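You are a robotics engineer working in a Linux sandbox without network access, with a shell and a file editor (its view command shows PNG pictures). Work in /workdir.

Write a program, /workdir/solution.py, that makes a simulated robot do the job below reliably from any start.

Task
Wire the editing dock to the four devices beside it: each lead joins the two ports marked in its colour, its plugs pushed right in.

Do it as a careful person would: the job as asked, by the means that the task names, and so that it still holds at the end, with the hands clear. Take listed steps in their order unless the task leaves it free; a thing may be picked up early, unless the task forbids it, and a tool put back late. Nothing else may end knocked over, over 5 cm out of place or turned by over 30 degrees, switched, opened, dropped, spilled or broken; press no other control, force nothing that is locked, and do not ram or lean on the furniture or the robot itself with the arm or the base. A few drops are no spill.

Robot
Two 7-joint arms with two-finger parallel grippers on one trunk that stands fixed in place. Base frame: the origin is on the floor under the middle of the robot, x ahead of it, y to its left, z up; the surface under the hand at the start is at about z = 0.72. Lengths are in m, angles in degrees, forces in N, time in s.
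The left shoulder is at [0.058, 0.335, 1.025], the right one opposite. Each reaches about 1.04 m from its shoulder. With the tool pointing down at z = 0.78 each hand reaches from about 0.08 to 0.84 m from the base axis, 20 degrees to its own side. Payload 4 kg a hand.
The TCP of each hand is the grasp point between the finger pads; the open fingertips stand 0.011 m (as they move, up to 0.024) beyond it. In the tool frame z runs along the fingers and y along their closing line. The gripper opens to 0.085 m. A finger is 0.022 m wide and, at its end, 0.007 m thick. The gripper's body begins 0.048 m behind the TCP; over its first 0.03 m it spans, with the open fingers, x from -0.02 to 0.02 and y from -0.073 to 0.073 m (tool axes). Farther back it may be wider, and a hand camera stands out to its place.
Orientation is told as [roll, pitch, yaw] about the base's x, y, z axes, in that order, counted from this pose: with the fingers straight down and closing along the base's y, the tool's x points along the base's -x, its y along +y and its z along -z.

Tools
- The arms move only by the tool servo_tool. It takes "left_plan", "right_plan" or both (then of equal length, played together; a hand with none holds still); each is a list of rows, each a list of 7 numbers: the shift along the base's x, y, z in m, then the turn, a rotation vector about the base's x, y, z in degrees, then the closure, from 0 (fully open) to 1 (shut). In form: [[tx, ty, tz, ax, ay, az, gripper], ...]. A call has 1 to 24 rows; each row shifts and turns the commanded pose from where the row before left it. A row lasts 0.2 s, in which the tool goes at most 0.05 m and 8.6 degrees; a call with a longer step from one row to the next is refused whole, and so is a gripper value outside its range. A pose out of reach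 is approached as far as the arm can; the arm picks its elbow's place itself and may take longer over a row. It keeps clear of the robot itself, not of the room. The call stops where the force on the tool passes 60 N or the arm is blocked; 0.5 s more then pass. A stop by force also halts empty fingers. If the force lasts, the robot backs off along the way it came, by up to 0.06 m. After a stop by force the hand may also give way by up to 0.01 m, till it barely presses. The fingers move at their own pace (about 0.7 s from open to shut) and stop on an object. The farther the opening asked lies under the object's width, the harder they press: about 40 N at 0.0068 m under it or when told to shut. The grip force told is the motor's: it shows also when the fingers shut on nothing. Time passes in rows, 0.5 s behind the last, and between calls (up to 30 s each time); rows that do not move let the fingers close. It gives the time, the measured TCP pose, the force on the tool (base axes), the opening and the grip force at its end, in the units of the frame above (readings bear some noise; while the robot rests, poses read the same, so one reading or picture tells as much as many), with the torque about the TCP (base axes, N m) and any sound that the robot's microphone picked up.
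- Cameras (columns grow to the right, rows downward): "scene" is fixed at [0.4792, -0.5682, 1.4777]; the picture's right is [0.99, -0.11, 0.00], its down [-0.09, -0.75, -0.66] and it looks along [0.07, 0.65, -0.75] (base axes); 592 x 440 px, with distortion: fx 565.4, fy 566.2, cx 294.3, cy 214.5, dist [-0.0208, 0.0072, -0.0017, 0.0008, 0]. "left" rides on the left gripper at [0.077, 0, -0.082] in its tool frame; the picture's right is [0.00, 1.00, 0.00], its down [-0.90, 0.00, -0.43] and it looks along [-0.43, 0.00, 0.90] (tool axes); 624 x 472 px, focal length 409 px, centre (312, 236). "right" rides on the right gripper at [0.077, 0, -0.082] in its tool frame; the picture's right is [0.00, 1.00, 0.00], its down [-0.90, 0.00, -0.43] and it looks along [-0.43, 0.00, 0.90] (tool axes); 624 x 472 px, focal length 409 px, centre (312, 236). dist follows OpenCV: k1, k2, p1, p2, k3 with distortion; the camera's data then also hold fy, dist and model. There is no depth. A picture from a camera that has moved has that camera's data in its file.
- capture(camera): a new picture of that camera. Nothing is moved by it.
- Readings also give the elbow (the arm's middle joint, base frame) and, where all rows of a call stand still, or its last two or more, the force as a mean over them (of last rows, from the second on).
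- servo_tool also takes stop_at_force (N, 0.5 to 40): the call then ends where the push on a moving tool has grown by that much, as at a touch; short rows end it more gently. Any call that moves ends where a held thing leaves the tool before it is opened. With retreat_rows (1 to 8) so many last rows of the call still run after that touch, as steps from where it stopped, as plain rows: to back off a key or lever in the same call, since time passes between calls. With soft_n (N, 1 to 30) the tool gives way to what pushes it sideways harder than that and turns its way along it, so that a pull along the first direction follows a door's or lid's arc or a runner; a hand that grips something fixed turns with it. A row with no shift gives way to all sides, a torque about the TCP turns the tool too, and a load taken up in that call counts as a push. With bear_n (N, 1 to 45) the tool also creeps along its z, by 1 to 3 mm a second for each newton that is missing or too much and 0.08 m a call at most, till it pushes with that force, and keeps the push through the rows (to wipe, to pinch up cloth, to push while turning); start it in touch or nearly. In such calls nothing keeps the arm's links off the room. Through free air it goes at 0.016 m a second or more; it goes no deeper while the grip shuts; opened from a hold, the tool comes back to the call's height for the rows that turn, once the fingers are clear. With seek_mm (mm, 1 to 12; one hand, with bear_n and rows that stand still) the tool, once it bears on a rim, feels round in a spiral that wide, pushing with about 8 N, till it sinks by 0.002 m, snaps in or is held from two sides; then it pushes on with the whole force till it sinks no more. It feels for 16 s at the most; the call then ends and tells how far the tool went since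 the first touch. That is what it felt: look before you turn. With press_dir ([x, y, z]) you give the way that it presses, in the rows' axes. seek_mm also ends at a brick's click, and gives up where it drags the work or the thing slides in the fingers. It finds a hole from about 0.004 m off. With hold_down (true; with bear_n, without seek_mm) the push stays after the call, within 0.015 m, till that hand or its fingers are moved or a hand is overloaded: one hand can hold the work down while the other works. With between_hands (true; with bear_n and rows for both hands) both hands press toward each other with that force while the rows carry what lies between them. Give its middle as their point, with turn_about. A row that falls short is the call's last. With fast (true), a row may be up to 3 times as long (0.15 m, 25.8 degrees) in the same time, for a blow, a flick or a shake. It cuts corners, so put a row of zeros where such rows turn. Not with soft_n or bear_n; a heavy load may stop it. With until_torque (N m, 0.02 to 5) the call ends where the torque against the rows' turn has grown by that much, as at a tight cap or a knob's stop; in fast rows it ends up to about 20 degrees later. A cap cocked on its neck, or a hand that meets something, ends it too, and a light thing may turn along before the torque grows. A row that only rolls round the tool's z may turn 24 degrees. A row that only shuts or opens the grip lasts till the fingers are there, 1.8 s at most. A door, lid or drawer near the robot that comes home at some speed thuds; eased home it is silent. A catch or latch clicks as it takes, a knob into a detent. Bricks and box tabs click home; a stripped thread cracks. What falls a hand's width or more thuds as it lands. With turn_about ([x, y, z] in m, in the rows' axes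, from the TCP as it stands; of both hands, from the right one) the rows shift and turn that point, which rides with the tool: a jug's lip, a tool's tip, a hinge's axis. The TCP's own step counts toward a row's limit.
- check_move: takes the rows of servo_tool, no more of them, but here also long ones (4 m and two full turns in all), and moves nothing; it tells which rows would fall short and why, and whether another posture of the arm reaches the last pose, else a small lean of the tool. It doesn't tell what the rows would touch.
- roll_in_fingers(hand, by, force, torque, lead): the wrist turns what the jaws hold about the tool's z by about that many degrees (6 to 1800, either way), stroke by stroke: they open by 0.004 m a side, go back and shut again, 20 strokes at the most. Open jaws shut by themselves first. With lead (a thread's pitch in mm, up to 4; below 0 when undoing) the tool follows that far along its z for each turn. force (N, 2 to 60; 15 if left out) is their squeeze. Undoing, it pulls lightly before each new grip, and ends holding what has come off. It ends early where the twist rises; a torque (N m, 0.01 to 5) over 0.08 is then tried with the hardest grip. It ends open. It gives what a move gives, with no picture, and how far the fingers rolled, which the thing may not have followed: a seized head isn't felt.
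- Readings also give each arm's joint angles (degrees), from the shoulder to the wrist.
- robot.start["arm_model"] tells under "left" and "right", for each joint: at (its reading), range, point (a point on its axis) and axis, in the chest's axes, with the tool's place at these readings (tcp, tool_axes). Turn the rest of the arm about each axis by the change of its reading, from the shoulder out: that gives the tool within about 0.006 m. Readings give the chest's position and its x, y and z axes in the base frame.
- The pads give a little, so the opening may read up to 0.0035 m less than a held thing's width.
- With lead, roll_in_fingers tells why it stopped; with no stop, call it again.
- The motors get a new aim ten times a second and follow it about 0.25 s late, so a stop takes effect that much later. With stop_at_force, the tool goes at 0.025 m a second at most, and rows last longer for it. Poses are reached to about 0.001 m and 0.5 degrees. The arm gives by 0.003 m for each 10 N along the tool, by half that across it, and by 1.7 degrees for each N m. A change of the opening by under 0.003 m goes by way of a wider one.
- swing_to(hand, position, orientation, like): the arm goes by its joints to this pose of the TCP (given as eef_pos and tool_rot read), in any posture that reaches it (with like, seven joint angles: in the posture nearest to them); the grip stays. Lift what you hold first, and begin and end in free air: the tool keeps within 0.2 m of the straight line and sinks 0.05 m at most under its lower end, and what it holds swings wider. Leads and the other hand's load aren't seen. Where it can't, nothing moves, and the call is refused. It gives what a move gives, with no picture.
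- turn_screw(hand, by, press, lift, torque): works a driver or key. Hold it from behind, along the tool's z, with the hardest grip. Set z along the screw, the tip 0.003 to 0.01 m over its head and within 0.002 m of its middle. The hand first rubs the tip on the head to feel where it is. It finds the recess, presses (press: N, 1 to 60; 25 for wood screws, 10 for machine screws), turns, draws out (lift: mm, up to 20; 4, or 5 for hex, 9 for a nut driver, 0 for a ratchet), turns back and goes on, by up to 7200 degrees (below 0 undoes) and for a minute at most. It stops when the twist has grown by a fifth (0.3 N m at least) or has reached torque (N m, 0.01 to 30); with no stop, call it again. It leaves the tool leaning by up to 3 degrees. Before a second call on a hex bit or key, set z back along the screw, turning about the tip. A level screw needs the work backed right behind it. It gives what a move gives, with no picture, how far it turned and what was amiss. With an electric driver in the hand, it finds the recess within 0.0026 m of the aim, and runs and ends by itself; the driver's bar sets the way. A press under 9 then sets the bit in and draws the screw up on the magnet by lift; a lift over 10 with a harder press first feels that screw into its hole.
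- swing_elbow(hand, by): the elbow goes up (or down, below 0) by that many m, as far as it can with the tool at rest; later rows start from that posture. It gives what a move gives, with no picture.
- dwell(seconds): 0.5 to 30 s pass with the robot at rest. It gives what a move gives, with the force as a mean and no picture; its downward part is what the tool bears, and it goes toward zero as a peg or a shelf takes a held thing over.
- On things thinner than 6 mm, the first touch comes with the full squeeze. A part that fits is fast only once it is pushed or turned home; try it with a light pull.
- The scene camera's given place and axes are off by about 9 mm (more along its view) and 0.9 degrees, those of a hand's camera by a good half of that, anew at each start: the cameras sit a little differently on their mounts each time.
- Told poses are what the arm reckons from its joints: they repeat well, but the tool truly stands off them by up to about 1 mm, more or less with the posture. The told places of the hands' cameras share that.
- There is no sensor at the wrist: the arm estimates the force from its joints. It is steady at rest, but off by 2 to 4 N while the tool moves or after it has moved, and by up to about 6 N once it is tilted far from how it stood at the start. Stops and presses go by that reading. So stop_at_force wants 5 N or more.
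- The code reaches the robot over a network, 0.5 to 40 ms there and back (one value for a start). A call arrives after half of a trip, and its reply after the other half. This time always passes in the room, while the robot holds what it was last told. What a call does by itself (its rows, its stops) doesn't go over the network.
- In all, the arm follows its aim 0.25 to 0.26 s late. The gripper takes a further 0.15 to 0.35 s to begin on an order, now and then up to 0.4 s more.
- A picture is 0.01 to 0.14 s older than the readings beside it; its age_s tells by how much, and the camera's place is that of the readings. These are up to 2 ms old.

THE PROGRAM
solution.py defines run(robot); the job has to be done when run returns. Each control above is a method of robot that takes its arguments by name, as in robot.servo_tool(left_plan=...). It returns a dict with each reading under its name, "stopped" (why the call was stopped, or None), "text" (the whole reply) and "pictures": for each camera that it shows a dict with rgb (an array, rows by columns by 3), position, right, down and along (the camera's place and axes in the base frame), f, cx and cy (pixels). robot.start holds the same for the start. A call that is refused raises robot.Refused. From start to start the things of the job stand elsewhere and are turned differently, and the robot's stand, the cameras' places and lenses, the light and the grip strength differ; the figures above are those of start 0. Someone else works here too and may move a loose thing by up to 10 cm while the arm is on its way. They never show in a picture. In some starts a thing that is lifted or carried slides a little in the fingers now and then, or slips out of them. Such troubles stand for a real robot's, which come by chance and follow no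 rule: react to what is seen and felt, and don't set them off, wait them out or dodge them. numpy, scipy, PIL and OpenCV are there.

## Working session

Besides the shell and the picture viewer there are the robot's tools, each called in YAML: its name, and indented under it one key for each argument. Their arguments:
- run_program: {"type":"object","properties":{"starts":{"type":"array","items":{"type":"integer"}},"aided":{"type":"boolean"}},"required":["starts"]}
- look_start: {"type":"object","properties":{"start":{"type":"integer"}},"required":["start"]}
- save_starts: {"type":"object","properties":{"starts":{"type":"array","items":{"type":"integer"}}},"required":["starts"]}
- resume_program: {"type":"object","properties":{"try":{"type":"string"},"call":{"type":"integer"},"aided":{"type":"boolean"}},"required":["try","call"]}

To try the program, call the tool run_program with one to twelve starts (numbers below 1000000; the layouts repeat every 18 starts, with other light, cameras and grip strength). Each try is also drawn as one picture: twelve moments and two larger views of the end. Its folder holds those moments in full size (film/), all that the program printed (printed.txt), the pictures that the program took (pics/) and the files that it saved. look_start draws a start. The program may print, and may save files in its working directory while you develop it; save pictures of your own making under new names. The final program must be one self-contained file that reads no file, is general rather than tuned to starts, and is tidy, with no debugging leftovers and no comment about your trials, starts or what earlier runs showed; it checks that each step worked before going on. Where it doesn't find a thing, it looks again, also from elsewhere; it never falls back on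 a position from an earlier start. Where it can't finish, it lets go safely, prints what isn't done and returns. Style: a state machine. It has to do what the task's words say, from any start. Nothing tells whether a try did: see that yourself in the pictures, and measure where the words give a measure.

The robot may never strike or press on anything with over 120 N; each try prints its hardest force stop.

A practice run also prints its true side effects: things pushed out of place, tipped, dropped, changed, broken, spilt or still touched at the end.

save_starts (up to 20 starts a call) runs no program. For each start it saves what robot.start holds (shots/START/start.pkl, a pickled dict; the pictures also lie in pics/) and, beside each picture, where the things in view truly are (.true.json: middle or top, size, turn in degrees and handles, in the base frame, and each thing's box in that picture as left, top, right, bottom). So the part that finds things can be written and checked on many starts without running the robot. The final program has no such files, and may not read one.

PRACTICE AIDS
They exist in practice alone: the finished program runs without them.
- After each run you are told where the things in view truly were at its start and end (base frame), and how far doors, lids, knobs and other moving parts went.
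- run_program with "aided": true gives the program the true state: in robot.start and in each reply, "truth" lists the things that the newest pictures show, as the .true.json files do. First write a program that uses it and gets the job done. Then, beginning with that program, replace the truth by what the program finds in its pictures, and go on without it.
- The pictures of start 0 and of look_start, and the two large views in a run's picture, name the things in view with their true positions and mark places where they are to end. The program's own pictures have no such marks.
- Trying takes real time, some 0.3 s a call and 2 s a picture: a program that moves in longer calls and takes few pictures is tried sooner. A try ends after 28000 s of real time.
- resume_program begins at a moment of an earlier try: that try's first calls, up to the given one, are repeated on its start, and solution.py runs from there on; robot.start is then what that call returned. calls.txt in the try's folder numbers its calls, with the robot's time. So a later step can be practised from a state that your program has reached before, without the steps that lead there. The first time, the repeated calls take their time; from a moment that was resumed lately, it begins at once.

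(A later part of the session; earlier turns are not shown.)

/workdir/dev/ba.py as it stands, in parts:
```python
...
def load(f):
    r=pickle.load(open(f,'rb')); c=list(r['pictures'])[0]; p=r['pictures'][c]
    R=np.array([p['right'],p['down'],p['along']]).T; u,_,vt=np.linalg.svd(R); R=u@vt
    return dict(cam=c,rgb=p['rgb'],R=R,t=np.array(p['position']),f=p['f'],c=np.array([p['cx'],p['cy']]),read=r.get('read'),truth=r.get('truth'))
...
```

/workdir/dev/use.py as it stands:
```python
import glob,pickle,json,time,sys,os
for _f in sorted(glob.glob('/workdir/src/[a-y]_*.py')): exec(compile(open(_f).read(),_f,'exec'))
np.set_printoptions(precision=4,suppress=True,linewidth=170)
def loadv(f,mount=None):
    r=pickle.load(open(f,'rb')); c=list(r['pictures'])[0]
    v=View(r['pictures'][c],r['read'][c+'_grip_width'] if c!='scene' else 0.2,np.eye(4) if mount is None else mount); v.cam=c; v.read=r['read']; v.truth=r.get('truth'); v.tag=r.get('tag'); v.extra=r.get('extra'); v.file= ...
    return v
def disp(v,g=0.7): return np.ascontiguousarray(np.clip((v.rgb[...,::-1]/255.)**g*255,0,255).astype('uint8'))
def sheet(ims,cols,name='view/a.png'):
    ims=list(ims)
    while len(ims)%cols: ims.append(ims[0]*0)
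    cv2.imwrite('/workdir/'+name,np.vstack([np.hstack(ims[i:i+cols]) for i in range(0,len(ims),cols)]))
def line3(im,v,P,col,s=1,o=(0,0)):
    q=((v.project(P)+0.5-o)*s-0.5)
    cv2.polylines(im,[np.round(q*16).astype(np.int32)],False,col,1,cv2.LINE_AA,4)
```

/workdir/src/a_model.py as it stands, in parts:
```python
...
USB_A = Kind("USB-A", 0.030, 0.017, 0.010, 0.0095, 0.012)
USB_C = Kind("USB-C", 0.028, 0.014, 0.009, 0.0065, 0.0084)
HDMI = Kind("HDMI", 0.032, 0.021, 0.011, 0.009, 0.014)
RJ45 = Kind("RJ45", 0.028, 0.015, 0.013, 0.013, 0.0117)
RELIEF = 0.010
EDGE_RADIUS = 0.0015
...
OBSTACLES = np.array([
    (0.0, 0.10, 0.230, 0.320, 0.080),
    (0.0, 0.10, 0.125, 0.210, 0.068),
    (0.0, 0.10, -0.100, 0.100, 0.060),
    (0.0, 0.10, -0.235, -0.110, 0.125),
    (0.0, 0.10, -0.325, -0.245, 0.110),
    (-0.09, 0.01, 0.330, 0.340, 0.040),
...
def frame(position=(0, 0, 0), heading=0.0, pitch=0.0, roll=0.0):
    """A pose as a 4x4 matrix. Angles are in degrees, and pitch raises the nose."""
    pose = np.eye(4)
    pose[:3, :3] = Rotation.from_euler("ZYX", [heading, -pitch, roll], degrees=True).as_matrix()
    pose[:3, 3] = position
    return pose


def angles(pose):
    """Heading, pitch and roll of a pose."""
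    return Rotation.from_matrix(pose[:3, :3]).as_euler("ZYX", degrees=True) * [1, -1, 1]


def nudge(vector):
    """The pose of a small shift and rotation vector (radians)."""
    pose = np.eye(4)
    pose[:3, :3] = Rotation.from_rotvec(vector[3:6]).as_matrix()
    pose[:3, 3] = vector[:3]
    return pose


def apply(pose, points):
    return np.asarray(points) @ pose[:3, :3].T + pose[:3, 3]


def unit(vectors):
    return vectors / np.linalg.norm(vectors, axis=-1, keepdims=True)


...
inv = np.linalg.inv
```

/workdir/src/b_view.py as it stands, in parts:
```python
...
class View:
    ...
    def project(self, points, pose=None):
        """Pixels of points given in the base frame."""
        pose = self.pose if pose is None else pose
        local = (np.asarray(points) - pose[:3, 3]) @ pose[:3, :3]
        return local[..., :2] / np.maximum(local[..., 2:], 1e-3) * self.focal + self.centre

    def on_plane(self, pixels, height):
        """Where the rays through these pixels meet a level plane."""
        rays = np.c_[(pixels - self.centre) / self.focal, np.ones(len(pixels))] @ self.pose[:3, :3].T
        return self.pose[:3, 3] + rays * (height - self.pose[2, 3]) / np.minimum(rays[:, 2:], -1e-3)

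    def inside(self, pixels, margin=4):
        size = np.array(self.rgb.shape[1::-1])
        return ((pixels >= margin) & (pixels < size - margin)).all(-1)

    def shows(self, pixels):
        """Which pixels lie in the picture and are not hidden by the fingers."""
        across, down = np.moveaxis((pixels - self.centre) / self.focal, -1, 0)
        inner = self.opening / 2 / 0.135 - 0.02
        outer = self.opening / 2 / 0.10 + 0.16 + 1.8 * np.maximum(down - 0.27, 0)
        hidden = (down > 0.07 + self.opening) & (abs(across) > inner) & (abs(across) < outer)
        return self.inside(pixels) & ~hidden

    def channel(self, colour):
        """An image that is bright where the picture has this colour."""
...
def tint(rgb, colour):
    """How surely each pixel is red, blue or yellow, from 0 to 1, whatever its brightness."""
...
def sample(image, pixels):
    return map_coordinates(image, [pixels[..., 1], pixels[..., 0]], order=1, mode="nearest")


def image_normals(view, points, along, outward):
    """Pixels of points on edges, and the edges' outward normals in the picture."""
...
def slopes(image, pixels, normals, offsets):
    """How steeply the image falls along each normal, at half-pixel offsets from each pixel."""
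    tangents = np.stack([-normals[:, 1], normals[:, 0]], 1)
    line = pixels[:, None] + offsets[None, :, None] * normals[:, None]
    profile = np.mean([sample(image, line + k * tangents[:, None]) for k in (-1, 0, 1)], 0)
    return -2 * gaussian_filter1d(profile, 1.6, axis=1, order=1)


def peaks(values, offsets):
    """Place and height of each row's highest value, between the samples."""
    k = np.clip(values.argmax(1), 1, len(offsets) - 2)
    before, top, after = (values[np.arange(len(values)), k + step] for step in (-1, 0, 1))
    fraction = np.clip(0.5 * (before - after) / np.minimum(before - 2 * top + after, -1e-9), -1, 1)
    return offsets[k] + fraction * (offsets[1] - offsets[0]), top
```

View /workdir/view/a.png

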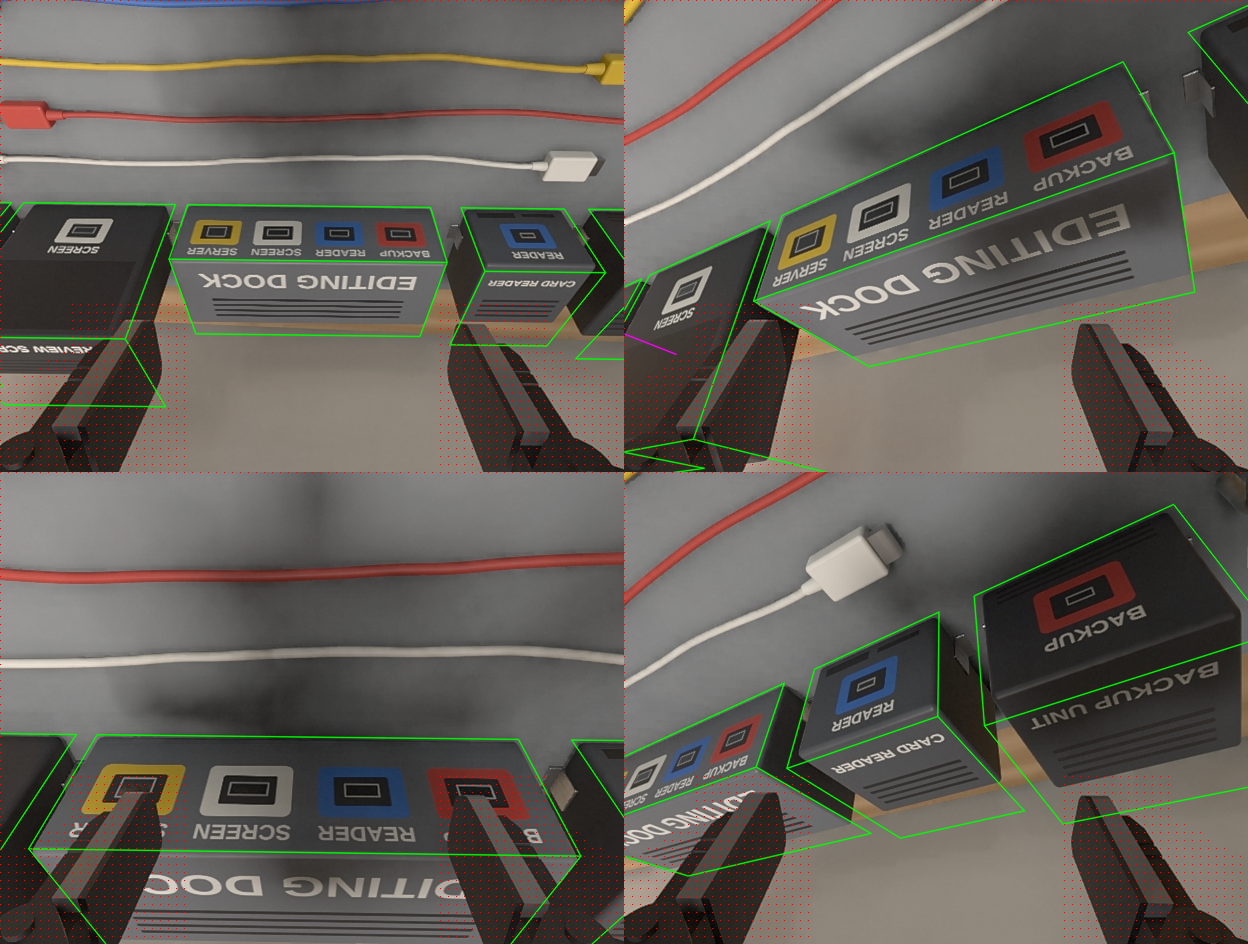

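```bash
cd /workdir && python - <<'EOF'
import re
s=open('src/a_model.py').read()
s=s.replace("""    (0.0, 0.10, 0.230, 0.320, 0.080),
    (0.0, 0.10, 0.125, 0.210, 0.068),
    (0.0, 0.10, -0.100, 0.100, 0.060),
    (0.0, 0.10, -0.235, -0.110, 0.125),
    (0.0, 0.10, -0.325, -0.245, 0.110),""","""    (0.0, 0.09, 0.235, 0.315, 0.076),
    (0.0, 0.09, 0.130, 0.207, 0.063),
    (0.0, 0.10, -0.100, 0.100, 0.060),
    (0.0, 0.07, -0.235, -0.110, 0.125),
    (0.0, 0.10, -0.323, -0.243, 0.110),""")
open('src/a_model.py','w').write(s)
EOF
cat > src/d_plug.py <<'EOF'


# ---------------------------------------------------------------- finding plugs and cables

class Plan:
    """A view redrawn as a plan of a part of the board, one millimetre to the pixel."""

    STEP = 0.001

    def __init__(self, view, board, height, centre, reach):
        self.corner = np.asarray(centre[:2]) - reach
        self.board = board
        count = int(2 * reach / self.STEP)
        grid = np.mgrid[:count, :count].transpose(1, 2, 0) * self.STEP + self.corner
        pixels = view.project(apply(board, np.dstack([grid, np.full((count, count), height)])))
        hidden = np.zeros(view.rgb.shape[:2], np.uint8)
        for x0, x1, y0, y1, top in OBSTACLES:
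            corners = view.project(apply(board, list(product((x0, x1), (y0, y1), (0, top)))))
            cv2.fillConvexPoly(hidden, cv2.convexHull(np.clip(corners, -5000, 5000).astype(np.int32)), 1)
        self.valid = view.shows(pixels) & (sample(hidden, pixels) == 0) & (grid[..., 0] < 0)
        self.rgb = cv2.remap(view.rgb, pixels.astype(np.float32), None, cv2.INTER_LINEAR)

    def mask(self, colour):
        """How surely each pixel shows a lead of this colour, from 0 to 1."""
        if not self.valid.any():
            return np.zeros(self.valid.shape, np.float32)
        if colour != "white":
            return tint(self.rgb, colour) * self.valid
        palest = self.rgb.min(2)
        filled = np.where(self.valid, palest, np.median(palest[self.valid]))
        ground = cv2.medianBlur(filled.astype(np.uint8), 55)
        neutral = palest > 0.68 * self.rgb.max(2)
        return np.clip((palest / (ground + 3.0) - 1.2) / 0.3, 0, 1).astype(np.float32) * (neutral & self.valid)

    def at(self, image, points):
        """The image's values at points given in the base frame."""
        cells = (apply(inv(self.board), points)[..., :2] - self.corner) / self.STEP
        return sample(image, cells[..., ::-1])

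    def pose(self, cell, heading, height):
        return self.board @ frame((*(self.corner + np.array(cell) * self.STEP), height), heading)


def plug_stencil(kind, heading):
    """Weights that add up to about 1 over a plug's mask: body and cable sleeve for, surroundings against."""
    x, y = np.mgrid[-32:33, -32:33] * Plan.STEP
    cos, sin = np.cos(np.radians(heading)), np.sin(np.radians(heading))
    along, across = x * cos + y * sin, abs(y * cos - x * sin)
    front, side = kind.length / 2, kind.width / 2
    body = (abs(along) < front - 0.001) & (across < side - 0.001)
    sleeve = (along < -front - 0.002) & (along > -front - 0.016) & (across < 0.002)
    flanks = (abs(along) < front + 0.008) & (across > side + 0.003) & (across < side + 0.008)
    shoulders = (abs(along) > front + 0.004) & (abs(along) < front + 0.009) & (across > 0.0055) & (across < side + 0.003)
    beyond = (along > front + 0.004) & (along < front + 0.016) & (across < 0.002)
    parts = ((body, 0.85), (sleeve, 0.15), (flanks, -0.6), (shoulders, -0.25), (beyond, -0.1))
    return sum(part * weight / part.sum() for part, weight in parts).astype(np.float32)


def spot_plugs(plan, colour, kind):
    """Rough poses of the plugs of this colour that lie in the plan, the surest first."""
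    mask = plan.mask(colour).astype(np.float32)
    headings = np.arange(-180, 180, 7.5)
    scores = np.array([cv2.filter2D(mask, -1, plug_stencil(kind, heading), borderType=cv2.BORDER_CONSTANT)
                       for heading in headings])
    best, found = scores.max(0), []
    while best.max() > 0.45:
        cell = np.unravel_index(best.argmax(), best.shape)
        middle = plan.pose(cell, headings[scores[:, cell[0], cell[1]].argmax()], kind.height / 2)
        found.append(middle @ frame((kind.length / 2, 0, 0)))
        cv2.circle(best, (int(cell[1]), int(cell[0])), 22, 0, -1)
    return found


def plug_outline(view, plug, kind):
    """Points on the outline of a plug's body as this view sees it, with their edge and outward directions."""
    eye = apply(inv(plug), view.pose[:3, 3])
    middle = np.array([-kind.length / 2, 0, 0])
    half = np.array([kind.length, kind.width, kind.height]) / 2 - EDGE_RADIUS
    points, alongs, outwards = [], [], []
    for axis, signs in product(range(3), product((-1, 1), repeat=2)):
        along = np.eye(3)[axis]
        faces = np.roll(np.eye(3), -axis, 0)[1:] * np.array(signs)[:, None]
        edge = middle + faces.sum(0) * half
        if np.prod(faces @ (eye - edge)) > 0:
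            continue
        outward = unit(np.cross(along, eye - edge))
        outward *= np.sign(outward @ faces.sum(0))
        for part in np.linspace(-0.9, 0.9, 2 + int(half[axis] / 0.0009)):
            points.append(edge + part * half * along + EDGE_RADIUS * outward)
            alongs.append(along)
            outwards.append(outward)
    points = np.array(points)
    sleeve = np.outer(np.linspace(-kind.length, -kind.length - RELIEF - 0.005, 12), (1, 0, 0))
    gaps = np.linalg.norm(np.cross(sleeve[:, None] - eye, unit(points - eye)), axis=2).min(0)
    keep = gaps > 0.004
    return points[keep], np.array(alongs)[keep], np.array(outwards)[keep]


def fit_plug(views, plug, colour, kind, spread):
    """Fit a plug's pose to its outline in the views.

    spread tells how far off the given pose may be: three shifts (m), then roll, pitch and heading (degrees).
    Returns the pose and the share of the outline that was seen where the pose puts it.
    """
    spread = np.r_[spread[:3], np.radians(spread[3:])]
    middle = frame((-kind.length / 2, 0, 0))
    images = [view.channel(colour) for view in views]

    def pose_of(steps):
        return plug @ middle @ nudge(steps * spread) @ inv(middle)

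    def outlines(pose):
        for view in views:
            points, along, outward = plug_outline(view, pose, kind)
            turn = pose[:3, :3].T
            yield (points, *image_normals(view, apply(pose, points), along @ turn, outward @ turn))

    def contrast(fall):
        return np.maximum(fall, -0.6 * fall) if colour == "white" else fall

    steps, draws = np.zeros(6), np.random.default_rng(0)
    outline = list(outlines(plug))
    for width, blur in ((1.0, 3.0), (0.4, 2.0), (0.2, 1.5)):
        trials = np.vstack([steps, steps + width * draws.standard_normal((400, 6))])
        poses = np.array([pose_of(trial) for trial in trials])
        scores = -0.004 * (trials ** 2).sum(1)
        for view, image, (points, _, normals) in zip(views, images, outline):
            pixels = view.project(np.einsum("nij,kj->nki", poses[:, :3, :3], points) + poses[:, None, :3, 3])
            fall = contrast(sample(image, pixels - blur * normals) - sample(image, pixels + blur * normals))
            scores += np.tanh(fall / 20).mean(1) / len(views)
        steps = trials[scores.argmax()]

    seen = 0.0
    for reach in (4, 3, 2.5):
        offsets = np.arange(-reach, reach + 0.1, 0.5)
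        edges, total = [], 0
        for view, image, (points, pixels, normals) in zip(views, images, outlines(pose_of(steps))):
            distance, strength = peaks(contrast(slopes(image, pixels, normals, offsets)), offsets)
            good = view.inside(pixels) & (strength > 2.5) & (abs(distance) < reach - 0.5)
            edges.append((view, points[good], (pixels + distance[:, None] * normals)[good], normals[good]))
            total += len(points)

        def misses(trial):
            pose = pose_of(trial)
            return np.concatenate([((view.project(apply(pose, points)) - pixels) * normals).sum(1)
                                   for view, points, pixels, normals in edges])

        steps = least_squares(lambda x: np.r_[np.arcsinh(misses(x) / 0.5), 1.5 * x], steps).x
        seen = (abs(misses(steps)) < 1.0).sum() / total
    return pose_of(steps), seen
EOF
cat >> dev/use.py <<'EOF'
KINDS={17:USB_A,14:USB_C,21:HDMI,15:RJ45}
def true_plugs(truth):
    out=[]
    for t in truth or []:
        if 'plug' in t['name']:
            k=KINDS[round(t['size'][0]*1000)]
            out.append((t['name'].split()[0],k,frame(t['centre'],t['yaw']+90)@frame((t['size'][2]/2-k.tip,0,0)),t['tilt']))
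    return out
def draw_plug(im,v,P,k,col=(0,255,0),s=1,o=(0,0)):
    pts,_,_=plug_outline(v,P,k)
    for q in (v.project(apply(P,pts))+0.5-o)*s-0.5: cv2.circle(im,tuple(np.round(q*16).astype(int)),12,col,-1,cv2.LINE_AA,4)
    line3(im,v,apply(P,[(0,0,0),(k.tip,0,0)]),col,s,o)
def crop_plug(v,P,k,r=70,s=2,extra=()):
    c=v.project(apply(P,[-k.length/2,0,0])).astype(int); o=np.clip(c-r,0,[624-2*r,472-2*r])
    im=cv2.resize(disp(v)[o[1]:o[1]+2*r,o[0]:o[0]+2*r],None,fx=s,fy=s,interpolation=cv2.INTER_CUBIC)
    for Q in extra: draw_plug(im,v,Q,k,(255,0,255),s,o)
    draw_plug(im,v,P,k,(0,255,0),s,o); return im
def rel(A,B):
    D=inv(A)@B; return '%s %s'%((D[:3,3]*1e3).round(1),angles(D).round(1))
EOF
cat > dev/t5.py <<'EOF'
exec(open('dev/use.py').read())
cal={h:pickle.load(open(f'dev/c0_{h}.pkl','rb')) for h in ('left','right')}
ims=[]
for f in sorted(glob.glob('runs/004_start0/cap*.pkl'))[::2]:
    v=loadv(f)
    if v.cam=='scene': continue
    B,v.mount=cal[v.cam]
    ctr=apply(inv(B),v.on_plane(np.array([[312,200.]]),0.736)[0])
    t=time.time(); plan=Plan(v,B,0.006,ctr,0.22)
    tp=true_plugs(v.truth)
    for col,kinds in (('red',(USB_A,USB_C)),('blue',(USB_A,USB_C)),('white',(HDMI,)),('yellow',(RJ45,))):
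        for P in spot_plugs(plan,col,kinds[-1]):
            near=min([p for p in tp if p[0]==col] or [(col,kinds[0],np.eye(4),0)],key=lambda p:np.linalg.norm(p[2][:3,3]-P[:3,3]))
            fits=[fit_plug([v],P,col,k,(.002,.002,.0005,1,1,6)) for k in kinds]; i=int(np.argmax([s for _,s in fits]))
            print(f[-16:-4],col,near[1].name,kinds[i].name,[round(s,2) for _,s in fits],'dist %.2f'%np.linalg.norm(P[:3,3]-v.pose[:3,3]),rel(near[2],P),rel(near[2],fits[i][0]))
            if np.linalg.norm(P[:3,3]-v.pose[:3,3])<0.22: ims.append(crop_plug(v,fits[i][0],kinds[i],60,2))
print(time.time()-t)
sheet(ims[:15],5)
EOF
python dev/t5.py | cut -c1-170 | head -60
```

```text
cap_001_left red USB-A USB-A [np.float64(0.79), np.float64(0.76)] dist 0.35 [-1.8 -0.6 -1.7] [ 0.1 -0.   0. ] [ 0.9  0.1 -2. ] [ 1.2 -0.5 -0.2]
cap_001_left red USB-A USB-A [np.float64(0.47), np.float64(0.36)] dist 0.32 [-51.7  -4.5  -1.7] [-172.4   -0.     0. ] [-43.7  -3.7  -1.4] [-172.     0.1   -0.1]
cap_001_left red USB-C USB-C [np.float64(0.3), np.float64(0.31)] dist 0.29 [-201.3    1.2   -0.7] [ 0.1 -0.   0. ] [-200.9   -3.6   -0.5] [ 4.9 -0.1  0. ]
cap_001_left red USB-C USB-C [np.float64(0.3), np.float64(0.31)] dist 0.29 [-223.3   -0.9   -0.7] [ 0.1 -0.   0. ] [-223.2   -5.3   -0.5] [ 2.2 -0.  -0. ]
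cap_001_left red USB-C USB-C [np.float64(0.34), np.float64(0.35)] dist 0.30 [-179.3    2.2   -0.7] [ 0.1 -0.   0. ] [-176.5   -1.6   -0.5] [ 4.2 -0.   0. ]
cap_001_left red USB-A USB-A [np.float64(0.36), np.float64(0.34)] dist 0.32 [-73.7   2.1  -1.7] [172.6  -0.    0. ] [-70.6   7.7  -1.4] [179.   -0.3  -0. ]
cap_001_left red USB-C USB-C [np.float64(0.34), np.float64(0.38)] dist 0.35 [-62.3   4.5  -0.7] [ 0.1 -0.   0. ] [-64.7   7.6  -0.9] [-4.1  0.2 -0.1]
cap_001_left red USB-C USB-C [np.float64(0.36), np.float64(0.38)] dist 0.32 [-127.3    3.3   -0.7] [-179.9   -0.     0. ] [-124.8   -0.8   -0.5] [177.1  -0.2   0.1]
cap_001_left red USB-A USB-C [np.float64(0.34), np.float64(0.37)] dist 0.32 [-68.8   1.3  -1.7] [ 0.1 -0.   0. ] [-66.5   5.7  -1.4] [-3.5 -0.   0. ]
cap_001_left red USB-A USB-C [np.float64(0.3), np.float64(0.31)] dist 0.29 [-190.9    2.8   -1.7] [ 7.6 -0.   0. ] [-191.1    7.1   -1.5] [ 2.5 -0.1 -0. ]
cap_001_left white HDMI HDMI [np.float64(0.97)] dist 0.37 [ 4.7 -1.6 -0.7] [ 0.1 -0.   0. ] [ 0.8 -0.8 -1.6] [-1.3 -0.9  0.6]
cap_001_left white HDMI HDMI [np.float64(0.42)] dist 0.34 [-49.3  -3.8  -0.7] [-179.9   -0.     0. ] [-45.2  -0.5  -0.8] [-178.9   -0.1   -0.6]
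cap_001_left yellow RJ45 RJ45 [np.float64(0.43)] dist 0.33 [-12.2  -0.6  -0.7] [ 0.1 -0.   0. ] [-1.6 -0.3 -0.5] [-2.4 -0.3 -0.6]
cap_003_left white HDMI HDMI [np.float64(0.47)] dist 0.33 [-0.5 -5.7 -0.7] [-7.4 -0.   0. ] [ 2.6  0.4 -0.7] [ 0.1 -0.2  0.1]
cap_007_left red USB-C USB-C [np.float64(0.34), np.float64(0.34)] dist 0.16 [-195.4    0.6   -0.7] [ 0.1 -0.   0. ] [-192.7   -2.8   -0.5] [ 5.3 -0.  -0. ]
cap_007_left red USB-A USB-C [np.float64(0.05), np.float64(0.36)] dist 0.18 [-106.7    1.8   -1.7] [ 0.1 -0.   0. ] [-103.6    8.1   -1.4] [-1.5  0.1  0. ]
cap_007_left white HDMI HDMI [np.float64(0.21)] dist 0.17 [-167.7  -51.1   -0.7] [15.1 -0.   0. ] [-168.6  -48.7   -0.5] [ 2.3  0.1 -0. ]
cap_007_left white HDMI HDMI [np.float64(0.0)] dist 0.14 [-226.5   59.3   -0.7] [ 0.1 -0.   0. ] [-226.5   59.3   -0.7] [ 0.1 -0.   0. ]
cap_007_left white HDMI HDMI [np.float64(0.27)] dist 0.16 [-125.7   56.4   -0.7] [-7.4 -0.   0. ] [-125.2   54.7   -0.6] [ 4.9 -0.1  0. ]
cap_007_left white HDMI HDMI [np.float64(0.27)] dist 0.14 [-179.5   59.4   -0.7] [-179.9   -0.     0. ] [-179.1   50.9   -0.5] [-177.2    0.    -0. ]
cap_009_left red USB-C USB-C [np.float64(0.52), np.float64(1.0)] dist 0.19 [-1.4  0.7 -0.7] [ 0.1 -0.   0. ] [ 0.4 -0.3 -1.7] [-0.2 -0.4  0.2]
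cap_009_left red USB-C USB-C [np.float64(0.23), np.float64(0.24)] dist 0.17 [-51.3   4.5  -0.7] [172.6  -0.    0. ] [-51.    7.3  -0.8] [174.8   0.   -0. ]
cap_009_left red USB-C USB-C [np.float64(0.3), np.float64(0.31)] dist 0.18 [-80.4   0.6  -0.7] [-179.9   -0.     0. ] [-80.8  -4.4  -0.5] [175.7  -0.1  -0. ]
cap_009_left red USB-C USB-C [np.float64(0.34), np.float64(0.36)] dist 0.21 [-177.4    6.4   -0.7] [-179.9   -0.     0. ] [-179.5   -1.8   -0.2] [-178.1    0.4    0. ]
cap_009_left red USB-C USB-C [np.float64(0.32), np.float64(0.33)] dist 0.18 [-124.4    3.5   -0.7] [-179.9   -0.     0. ] [-126.5   -0.6   -0.5] [176.3  -0.   -0. ]
cap_009_left red USB-C USB-C [np.float64(0.31), np.float64(0.31)] dist 0.18 [-102.4    1.5   -0.7] [-179.9   -0.     0. ] [-102.8   -2.2   -0.5] [174.4  -0.1  -0. ]
cap_011_left white HDMI HDMI [np.float64(0.82)] dist 0.19 [-0.9 -1.1 -0.7] [ 0.1 -0.   0. ] [-0.3 -0.2 -1.6] [ 0.6  0.6 -0.2]
cap_011_left white HDMI HDMI [np.float64(0.29)] dist 0.22 [-54.7   2.8  -0.7] [172.6  -0.    0. ] [-49.6  -0.5  -1. ] [-179.4    0.4   -0.1]
cap_013_left red USB-C USB-C [np.float64(0.51), np.float64(1.0)] dist 0.16 [-1.5  0.1 -0.7] [ 0.1 -0.   0. ] [ 0.  -0.3 -1.8] [-0.1 -0.2 -0.4]
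cap_013_left red USB-C USB-A [np.float64(0.25), np.float64(0.24)] dist 0.16 [-51.5  -2.   -0.7] [-179.9   -0.     0. ] [-50.7  -8.9  -0.6] [-172.8    0.1    0. ]
cap_013_left red USB-C USB-C [np.float64(0.32), np.float64(0.34)] dist 0.17 [-79.5  -0.   -0.7] [-179.9   -0.     0. ] [-84.1  -4.   -0.5] [175.6   0.   -0. ]
cap_013_left white HDMI HDMI [np.float64(0.76)] dist 0.18 [-0.4 -1.1 -0.7] [ 0.1 -0.   0. ] [-0.5 -0.8 -1.8] [0.3 0.4 1.3]
cap_013_left white HDMI HDMI [np.float64(0.31)] dist 0.20 [-54.4  -3.2  -0.7] [-179.9   -0.     0. ] [-48.5  -1.3  -1.2] [-178.1    0.3   -0.7]
cap_013_left yellow RJ45 RJ45 [np.float64(0.36)] dist 0.15 [-1.5 -5.9 -0.7] [-7.4 -0.   0. ] [-0.5  0.3 -0.9] [0.2 0.  0.4]
cap_015_left red USB-C USB-C [np.float64(0.04), np.float64(0.3)] dist 0.13 [-201.7    0.6   -0.7] [ 0.1 -0.   0. ] [-201.5   -3.7   -0.6] [ 3.7 -0.  -0. ]
cap_015_left red USB-C USB-C [np.float64(0.33), np.float64(0.34)] dist 0.14 [-177.7    1.6   -0.7] [ 0.1 -0.   0. ] [-176.3   -1.3   -0.6] [ 4.4  0.1 -0.1]
cap_015_left white HDMI HDMI [np.float64(0.18)] dist 0.20 [-166.2   28.7   -0.7] [-7.4 -0.   0. ] [-165.9   24.9   -1. ] [-0.2  0.2 -0.1]
cap_015_left white HDMI HDMI [np.float64(0.08)] dist 0.15 [-198.4  -32.1   -0.7] [15.1 -0.   0. ] [-198.7  -33.8   -0.7] [24.2  0.1 -0.1]
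cap_017_left red USB-C USB-C [np.float64(0.26), np.float64(0.28)] dist 0.15 [-26.2   0.9  -0.7] [ 0.1 -0.   0. ] [-30.8   4.9  -0.9] [-2.8  0.2  0. ]
cap_017_left red USB-C USB-C [np.float64(0.32), np.float64(0.32)] dist 0.13 [-84.2  -0.2  -0.7] [-179.9   -0.     0. ] [-80.9  -4.3  -0.5] [176.1  -0.1  -0. ]
cap_017_left white HDMI HDMI [np.float64(1.0)] dist 0.15 [ 0.9 -0.3 -0.7] [ 0.1 -0.   0. ] [ 0.4 -0.6 -1.3] [0.3 0.1 1.2]
cap_017_left white HDMI HDMI [np.float64(0.29)] dist 0.20 [-171.5  -27.6   -0.7] [165.1  -0.    0. ] [-169.3  -25.9   -1.1] [177.1   0.4  -0.2]
cap_017_left white HDMI HDMI [np.float64(0.15)] dist 0.14 [-53.    3.7  -0.7] [172.6  -0.    0. ] [-53.3  -0.4  -0.9] [179.8   0.3  -0.5]
cap_019_left red USB-C USB-C [np.float64(0.54), np.float64(1.0)] dist 0.26 [-0.7  0.1 -0.7] [ 0.1 -0.   0. ] [ 0.1 -0.3 -1.1] [0.2 0.1 0.2]
cap_019_left red USB-C USB-C [np.float64(0.07), np.float64(0.29)] dist 0.25 [-50.6  -0.9  -0.7] [-172.4   -0.     0. ] [-49.4  -8.   -0.4] [-171.    0.   -0.]
cap_019_left red USB-C USB-C [np.float64(0.3), np.float64(0.31)] dist 0.26 [-75.7  -0.1  -0.7] [-179.9   -0.     0. ] [-76.2  -5.1  -0.5] [175.6  -0.1  -0. ]
cap_019_left red USB-C USB-C [np.float64(0.34), np.float64(0.36)] dist 0.28 [-167.7    2.7   -0.7] [ 0.1 -0.   0. ] [-170.8   -1.8   -0.4] [ 3.2 -0.3 -0.1]
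cap_019_left red USB-C USB-C [np.float64(0.34), np.float64(0.38)] dist 0.31 [-223.7    4.6   -0.7] [-179.9   -0.     0. ] [-222.2    7.8   -0.9] [-176.2    0.2    0.1]
cap_019_left red USB-C USB-C [np.float64(0.34), np.float64(0.35)] dist 0.26 [-113.7    2.8   -0.7] [-179.9   -0.     0. ] [-118.    -1.3   -0.4] [175.3  -0.   -0. ]
cap_019_left blue USB-C USB-C [np.float64(0.54), np.float64(1.0)] dist 0.23 [ 1.3 -0.  -0.7] [ 0.1 -0.   0. ] [ 0.4 -0.5 -1.2] [-0.   0.  -0.7]
cap_019_left blue USB-C USB-C [np.float64(0.28), np.float64(0.34)] dist 0.22 [-48.5  -3.   -0.7] [-172.4   -0.     0. ] [-41.8  -7.2  -0.6] [-162.8    0.3    0.2]
cap_019_left white HDMI HDMI [np.float64(0.83)] dist 0.27 [ 0.3 -1.2 -0.7] [ 0.1 -0.   0. ] [-0.5 -1.1 -1.6] [-0.9 -0.8  1.3]
cap_019_left white HDMI HDMI [np.float64(0.32)] dist 0.29 [-53.1  -9.5  -0.7] [-164.9   -0.     0. ] [-49.9  -2.3  -1.2] [-176.1   -0.1   -0.4]
cap_019_left yellow RJ45 RJ45 [np.float64(0.84)] dist 0.24 [-0.6 -1.1 -0.7] [ 0.1 -0.   0. ] [-0.3 -0.5 -1.5] [-0.1 -0.8 -0.9]
cap_019_left yellow RJ45 RJ45 [np.float64(0.29)] dist 0.25 [-50.6  -3.2  -0.7] [-179.9   -0.     0. ] [-47.5  -9.2  -0.6] [-169.2    0.1    0. ]
cap_021_left red USB-C USB-C [np.float64(0.34), np.float64(1.0)] dist 0.21 [-2.7  1.5 -0.7] [ 0.1 -0.   0. ] [ 0.3 -0.5 -1.5] [-1.4 -1.   1. ]
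cap_021_left red USB-C USB-C [np.float64(0.14), np.float64(0.3)] dist 0.19 [-52.5   0.6  -0.7] [-172.4   -0.     0. ] [-55.5   8.4  -1.2] [174.6  -0.3  -0.1]
cap_021_left red USB-C USB-C [np.float64(0.0), np.float64(0.31)] dist 0.18 [-88.7   2.3  -0.7] [-179.9   -0.     0. ] [-89.4  -3.4  -0.3] [174.   -0.2  -0.1]
cap_021_left red USB-C USB-C [np.float64(0.0), np.float64(0.34)] dist 0.18 [-140.7    6.2   -0.7] [-179.9   -0.     0. ] [-142.4   -0.5   -0.3] [179.1  -0.   -0.1]
cap_021_left red USB-C USB-C [np.float64(0.31), np.float64(0.31)] dist 0.18 [-110.7    4.3   -0.7] [-179.9   -0.     0. ] [-111.3   -1.4   -0.3] [174.7  -0.1  -0.1]
```

View /workdir/view/a.png

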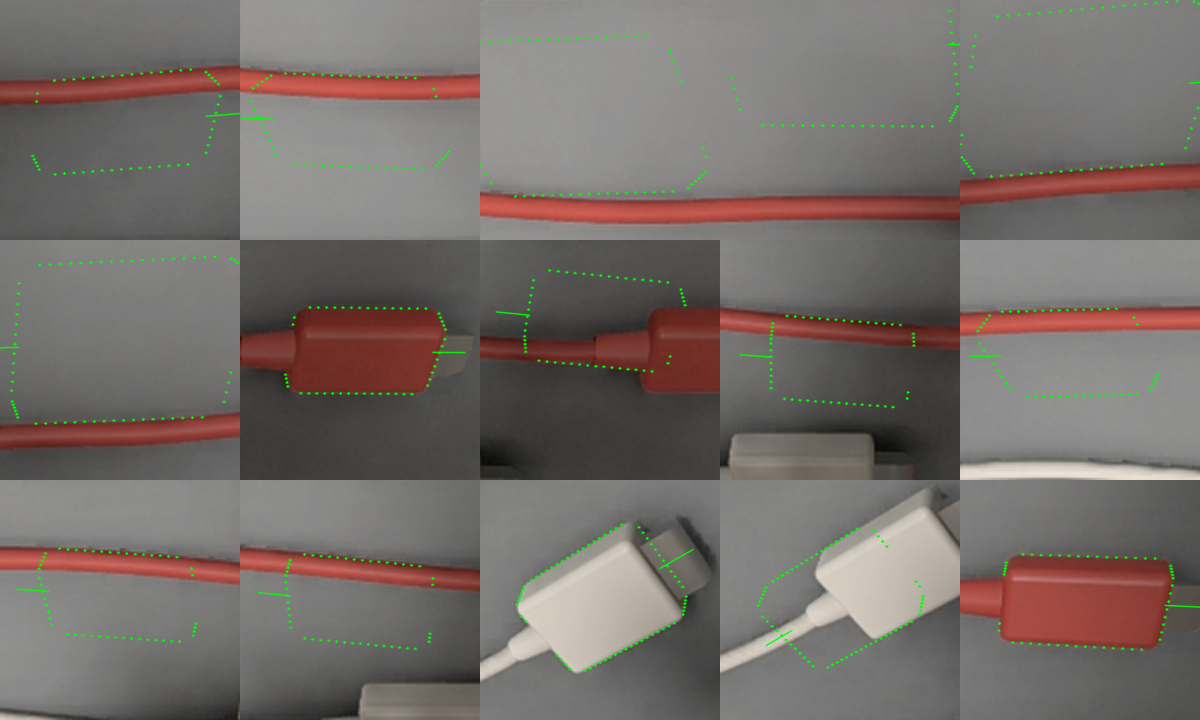

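```bash
cd /workdir && python - <<'EOF'
s=open('src/d_plug.py').read()
s=s.replace("""    best, found = scores.max(0), []
""","""    thick = cv2.morphologyEx(mask, cv2.MORPH_OPEN, cv2.getStructuringElement(cv2.MORPH_ELLIPSE, (9, 9)))
    best, found = scores.max(0) * (cv2.blur(thick, (15, 15)) > 0.35), []
""")
s=s.replace("seen = (abs(misses(steps)) < 1.0).sum() / total","seen = float((abs(misses(steps)) < 1.0).sum() / total)")
open('src/d_plug.py','w').write(s)
EOF
python dev/t5.py | awk '{print}' | cut -c5-60 | paste - - | head -30
cat > dev/t6.py <<'EOF'
exec(open('dev/use.py').read())
cal={h:pickle.load(open(f'dev/c0_{h}.pkl','rb')) for h in ('left','right')}
TH=np.eye(4); TH[:3,:3]=np.diag([-1,1,-1]); TH[2,3]=0.0235
ims=[]
for f in sorted(glob.glob('runs/00[678]_start0/cap*t.pkl'))+sorted(glob.glob('runs/011_start0/cap*t.pkl'))[::5]:
    v=loadv(f)
    if v.cam=='scene' or v.read[v.cam+'_grasp_force']<10: continue
    B,v.mount=cal[v.cam]
    T=np.eye(4); T[:3,:3]=Rotation.from_euler('xyz',v.read[v.cam+'_tool_rot'],degrees=True).as_matrix()@np.diag([-1,1,-1]); T[:3,3]=v.read[v.cam+'_eef_pos']
    H=T@TH; H[:3,3]=v.told[:3,3]-H[:3,:3]@[-0.077,0,0.1055]
    tp=true_plugs(v.truth)
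    col,k,TP,tl=min(tp,key=lambda p:np.linalg.norm(p[2][:3,3]-H[:3,3]))
    if np.linalg.norm(TP[:3,3]-H[:3,3])>0.03 or TP[:3,3]@B[:3,0]-B[:3,3]@B[:3,0]>-0.006: continue
    tilt=15 if '011' in f[:9] else 12
    P0=H@frame(pitch=-tilt)@frame((0.017,0,k.height/2-0.0035))
    P,seen=fit_plug([v],P0,col,k,(.003,.0005,.002,4,4,1))
    TP[:3,3]+=H[:3,3]-(T@TH)[:3,3]
    print(f[5:8],f[-16:-4],col,k.name,round(seen,2),'vs prior',rel(P0,P),'vs truth',rel(TP,P),tl)
    ims.append(crop_plug(v,P,k,70,2))
sheet(ims[:12],4)
EOF
python dev/t6.py
```

```text
001_left red USB-A USB-A [0.79, 0.76] dist 0.35 [-1.8 -0	001_left white HDMI HDMI [0.97] dist 0.37 [ 4.7 -1.6 -0.
001_left yellow RJ45 RJ45 [0.43] dist 0.33 [-12.2  -0.6 	003_left white HDMI HDMI [0.47] dist 0.33 [-0.5 -5.7 -0.
007_left white HDMI HDMI [0.21] dist 0.17 [-167.7  -51.1	007_left white HDMI HDMI [0.0] dist 0.14 [-226.5   59.3 
007_left white HDMI HDMI [0.27] dist 0.16 [-125.7   56.4	007_left white HDMI HDMI [0.27] dist 0.14 [-179.5   59.4
009_left red USB-C USB-C [0.52, 1.0] dist 0.19 [-1.4  0.	011_left white HDMI HDMI [0.82] dist 0.19 [-0.9 -1.1 -0.
013_left red USB-C USB-C [0.51, 1.0] dist 0.16 [-1.5  0.	013_left white HDMI HDMI [0.76] dist 0.18 [-0.4 -1.1 -0.
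013_left yellow RJ45 RJ45 [0.36] dist 0.15 [-1.5 -5.9 -0	015_left white HDMI HDMI [0.18] dist 0.20 [-166.2   28.7
017_left white HDMI HDMI [1.0] dist 0.15 [ 0.9 -0.3 -0.7	017_left white HDMI HDMI [0.29] dist 0.20 [-171.5  -27.6
019_left red USB-C USB-C [0.54, 1.0] dist 0.26 [-0.7  0.	019_left blue USB-C USB-C [0.54, 1.0] dist 0.23 [ 1.3 -0
019_left white HDMI HDMI [0.83] dist 0.27 [ 0.3 -1.2 -0.	019_left yellow RJ45 RJ45 [0.84] dist 0.24 [-0.6 -1.1 -0
021_left red USB-C USB-C [0.34, 1.0] dist 0.21 [-2.7  1.	021_left blue USB-C USB-C [0.33, 1.0] dist 0.18 [-2.6  0
021_left white HDMI HDMI [0.15] dist 0.15 [-87.9 107.1  	021_left white HDMI HDMI [0.12] dist 0.17 [-77.6  48.3  
021_left white HDMI HDMI [0.12] dist 0.13 [-48.2 131.9  	021_left yellow RJ45 RJ45 [1.0] dist 0.17 [-0.5 -0.7 -0.
023_left red USB-C USB-C [0.38, 0.94] dist 0.20 [-1.2  0	023_left blue USB-C USB-C [0.51, 0.94] dist 0.19 [ 1.9  
023_left white HDMI HDMI [1.0] dist 0.20 [ 0.9  0.  -0.7	023_left yellow RJ45 RJ45 [0.95] dist 0.18 [ 1.  -0.9 -0
025_left red USB-C USB-C [0.33, 0.96] dist 0.17 [-0.9 -0	025_left white HDMI HDMI [0.65] dist 0.18 [ 0.1 -0.5 -0.
025_left yellow RJ45 RJ45 [0.55] dist 0.17 [-4.8 -1.4 -0	027_left red USB-C USB-C [0.39, 0.96] dist 0.20 [ 0.7 -0
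027_left blue USB-C USB-C [0.25, 0.46] dist 0.21 [-11.3 	027_left white HDMI HDMI [1.0] dist 0.15 [ 0.7 -0.7 -0.7
027_left white HDMI HDMI [0.23] dist 0.15 [-58.5 105.1  	027_left white HDMI HDMI [0.15] dist 0.20 [ 11.2 134.5  
027_left white HDMI HDMI [0.21] dist 0.12 [-70.5  41.3  	027_left yellow RJ45 RJ45 [1.0] dist 0.16 [ 0.8 -0.6 -0.
029_left red USB-C USB-C [0.55, 0.98] dist 0.32 [ 1.4  0	029_left blue USB-C USB-C [0.54, 1.0] dist 0.29 [ 1.5 -0
029_left white HDMI HDMI [1.0] dist 0.33 [ 0.5 -0.3 -0.7	029_left white HDMI HDMI [0.46] dist 0.28 [-32.9 186.7  
029_left yellow RJ45 RJ45 [1.0] dist 0.29 [ 0.5 -1.2 -0.	031_left red USB-C USB-C [0.57, 1.0] dist 0.32 [ 1.4  0.
031_left blue USB-C USB-C [0.54, 1.0] dist 0.29 [ 1.5 -0	031_left white HDMI HDMI [0.42] dist 0.33 [-10.5 -14.3  
031_left white HDMI HDMI [0.48] dist 0.28 [-32.9 186.7  	031_left yellow RJ45 RJ45 [1.0] dist 0.29 [ 0.5 -1.2 -0.
033_left red USB-C USB-C [0.55, 1.0] dist 0.32 [ 1.4  0.	033_left blue USB-C USB-C [0.54, 0.98] dist 0.29 [ 1.5 -
033_left white HDMI HDMI [0.46] dist 0.28 [-32.9 186.7  	033_left yellow RJ45 RJ45 [1.0] dist 0.29 [ 0.5 -1.2 -0.
35_right red USB-A USB-C [0.71, 0.74] dist 0.35 [-3.1 -0	35_right white HDMI HDMI [1.0] dist 0.37 [ 1.9 -1.1  1. 
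35_right yellow RJ45 RJ45 [0.27] dist 0.33 [-17.9  -1.  	37_right white HDMI HDMI [0.36] dist 0.32 [-7.9 -5.7  1.
41_right white HDMI HDMI [0.3] dist 0.14 [-166.2   50.4 	41_right white HDMI HDMI [0.33] dist 0.17 [-110.2   50.4
006 cap_002_left white HDMI 0.7 vs prior [-0.2  1.1 -2.3] [ 2.  -0.7  9.9] vs truth [ 0.5  0.5 -1. ] [-0.3 -0.8  0. ] 90
006 cap_003_left white HDMI 0.64 vs prior [-0.6  0.3  0.8] [0.2 5.2 8.2] vs truth [-0.4 -0.6  2.7] [-1.   5.4 -1.7] 90
006 cap_005_left white HDMI 0.6 vs prior [-0.3 -0.6  1.1] [-0.9  5.9  6. ] vs truth [ 0.4 -1.2  3. ] [-2.7  5.9  6.1] 90
006 cap_007_left white HDMI 0.67 vs prior [-0.3 -0.7 -1.9] [-1.3 -1.6  6.6] vs truth [-0.3 -1.6 -0.4] [-3.1 -1.6  6.6] 90
007 cap_004_left white HDMI 0.68 vs prior [-1.1 -0.8  2.3] [-1.   6.1  0.3] vs truth [ 0.1 -1.4  3.1] [-1.6  6.1  0.1] 90
007 ap_011_right red USB-A 0.86 vs prior [ 5.9 -1.2 -3.9] [-0.5 -1.5 -0.9] vs truth [ 4.1 -0.8 -4.7] [ 0.8 -1.3 -0.9] 86
007 cap_018_left yellow RJ45 0.76 vs prior [ 0.8 -0.5 -0.4] [-0.3  7.4  0.4] vs truth [ 2.2 -0.7  0.2] [-0.9  7.5  0.4] 98
007 cap_019_left yellow RJ45 0.67 vs prior [-0.2 -0.5  0.4] [-0.7  6.2  0.4] vs truth [ 1.  -0.5  1.1] [-1.   5.3  0.6] 97
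008 ap_001_right yellow RJ45 0.83 vs prior [ 4.9 -0.9 -3.1] [-0.3  2.8  0.4] vs truth [ 3.7 -0.8 -3.2] [-0.4  2.7  0.5] 90
008 ap_002_right yellow RJ45 0.69 vs prior [ 4.9 -0.5 -2.7] [0.  3.6 0. ] vs truth [ 3.3 -0.4 -2.6] [0.3 3.8 0. ] 90
008 cap_008_left red USB-C 0.78 vs prior [ 3.3 -0.6 -2.7] [-0.3  0.9 -0.6] vs truth [ 4.  -0.7 -2.3] [-0.2  1.2 -0.6] 90
008 cap_009_left red USB-C 0.72 vs prior [ 2.6 -0.4 -2. ] [-0.4  0.9 -0.8] vs truth [ 3.9 -0.5 -1.8] [-0.4  1.2 -0.7] 90
011 ap_001_right red USB-A 0.77 vs prior [ 3.4 -0.7 -4.5] [-0.   0.3  1.2] vs truth [ 2.9 -0.9 -3.1] [0.4 0.4 1.2] 90
011 ap_006_right red USB-A 0.79 vs prior [ 3.  -1.  -4.8] [-0.3 -1.5  0.6] vs truth [ 2.3 -1.1 -3.3] [-0.3 -1.8  1. ] 88
011 ap_011_right red USB-A 0.79 vs prior [ 2.8 -0.9 -5. ] [-0.1 -1.5  0.5] vs truth [ 2.3 -0.7 -3.2] [-0.  -1.7  0.5] 88
011 cap_016_left yellow RJ45 0.72 vs prior [ 4.9 -0.3 -3.3] [ 0.2 -3.6  1.6] vs truth [ 0.7 -0.2 -0.6] [-0.4 -4.   2.1] 88
011 cap_021_left yellow RJ45 0.72 vs prior [ 4.5 -0.2 -3.1] [ 0.3 -3.6  0.6] vs truth [ 0.1 -0.1  0.1] [ 0.6 -3.7  0.5] 89
011 cap_026_left yellow RJ45 0.7 vs prior [ 4.1 -0.3 -3.8] [ 0.2 -5.6  0.3] vs truth [-0.7 -0.7 -0.9] [ 0.3 -5.7  0.5] 87
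```

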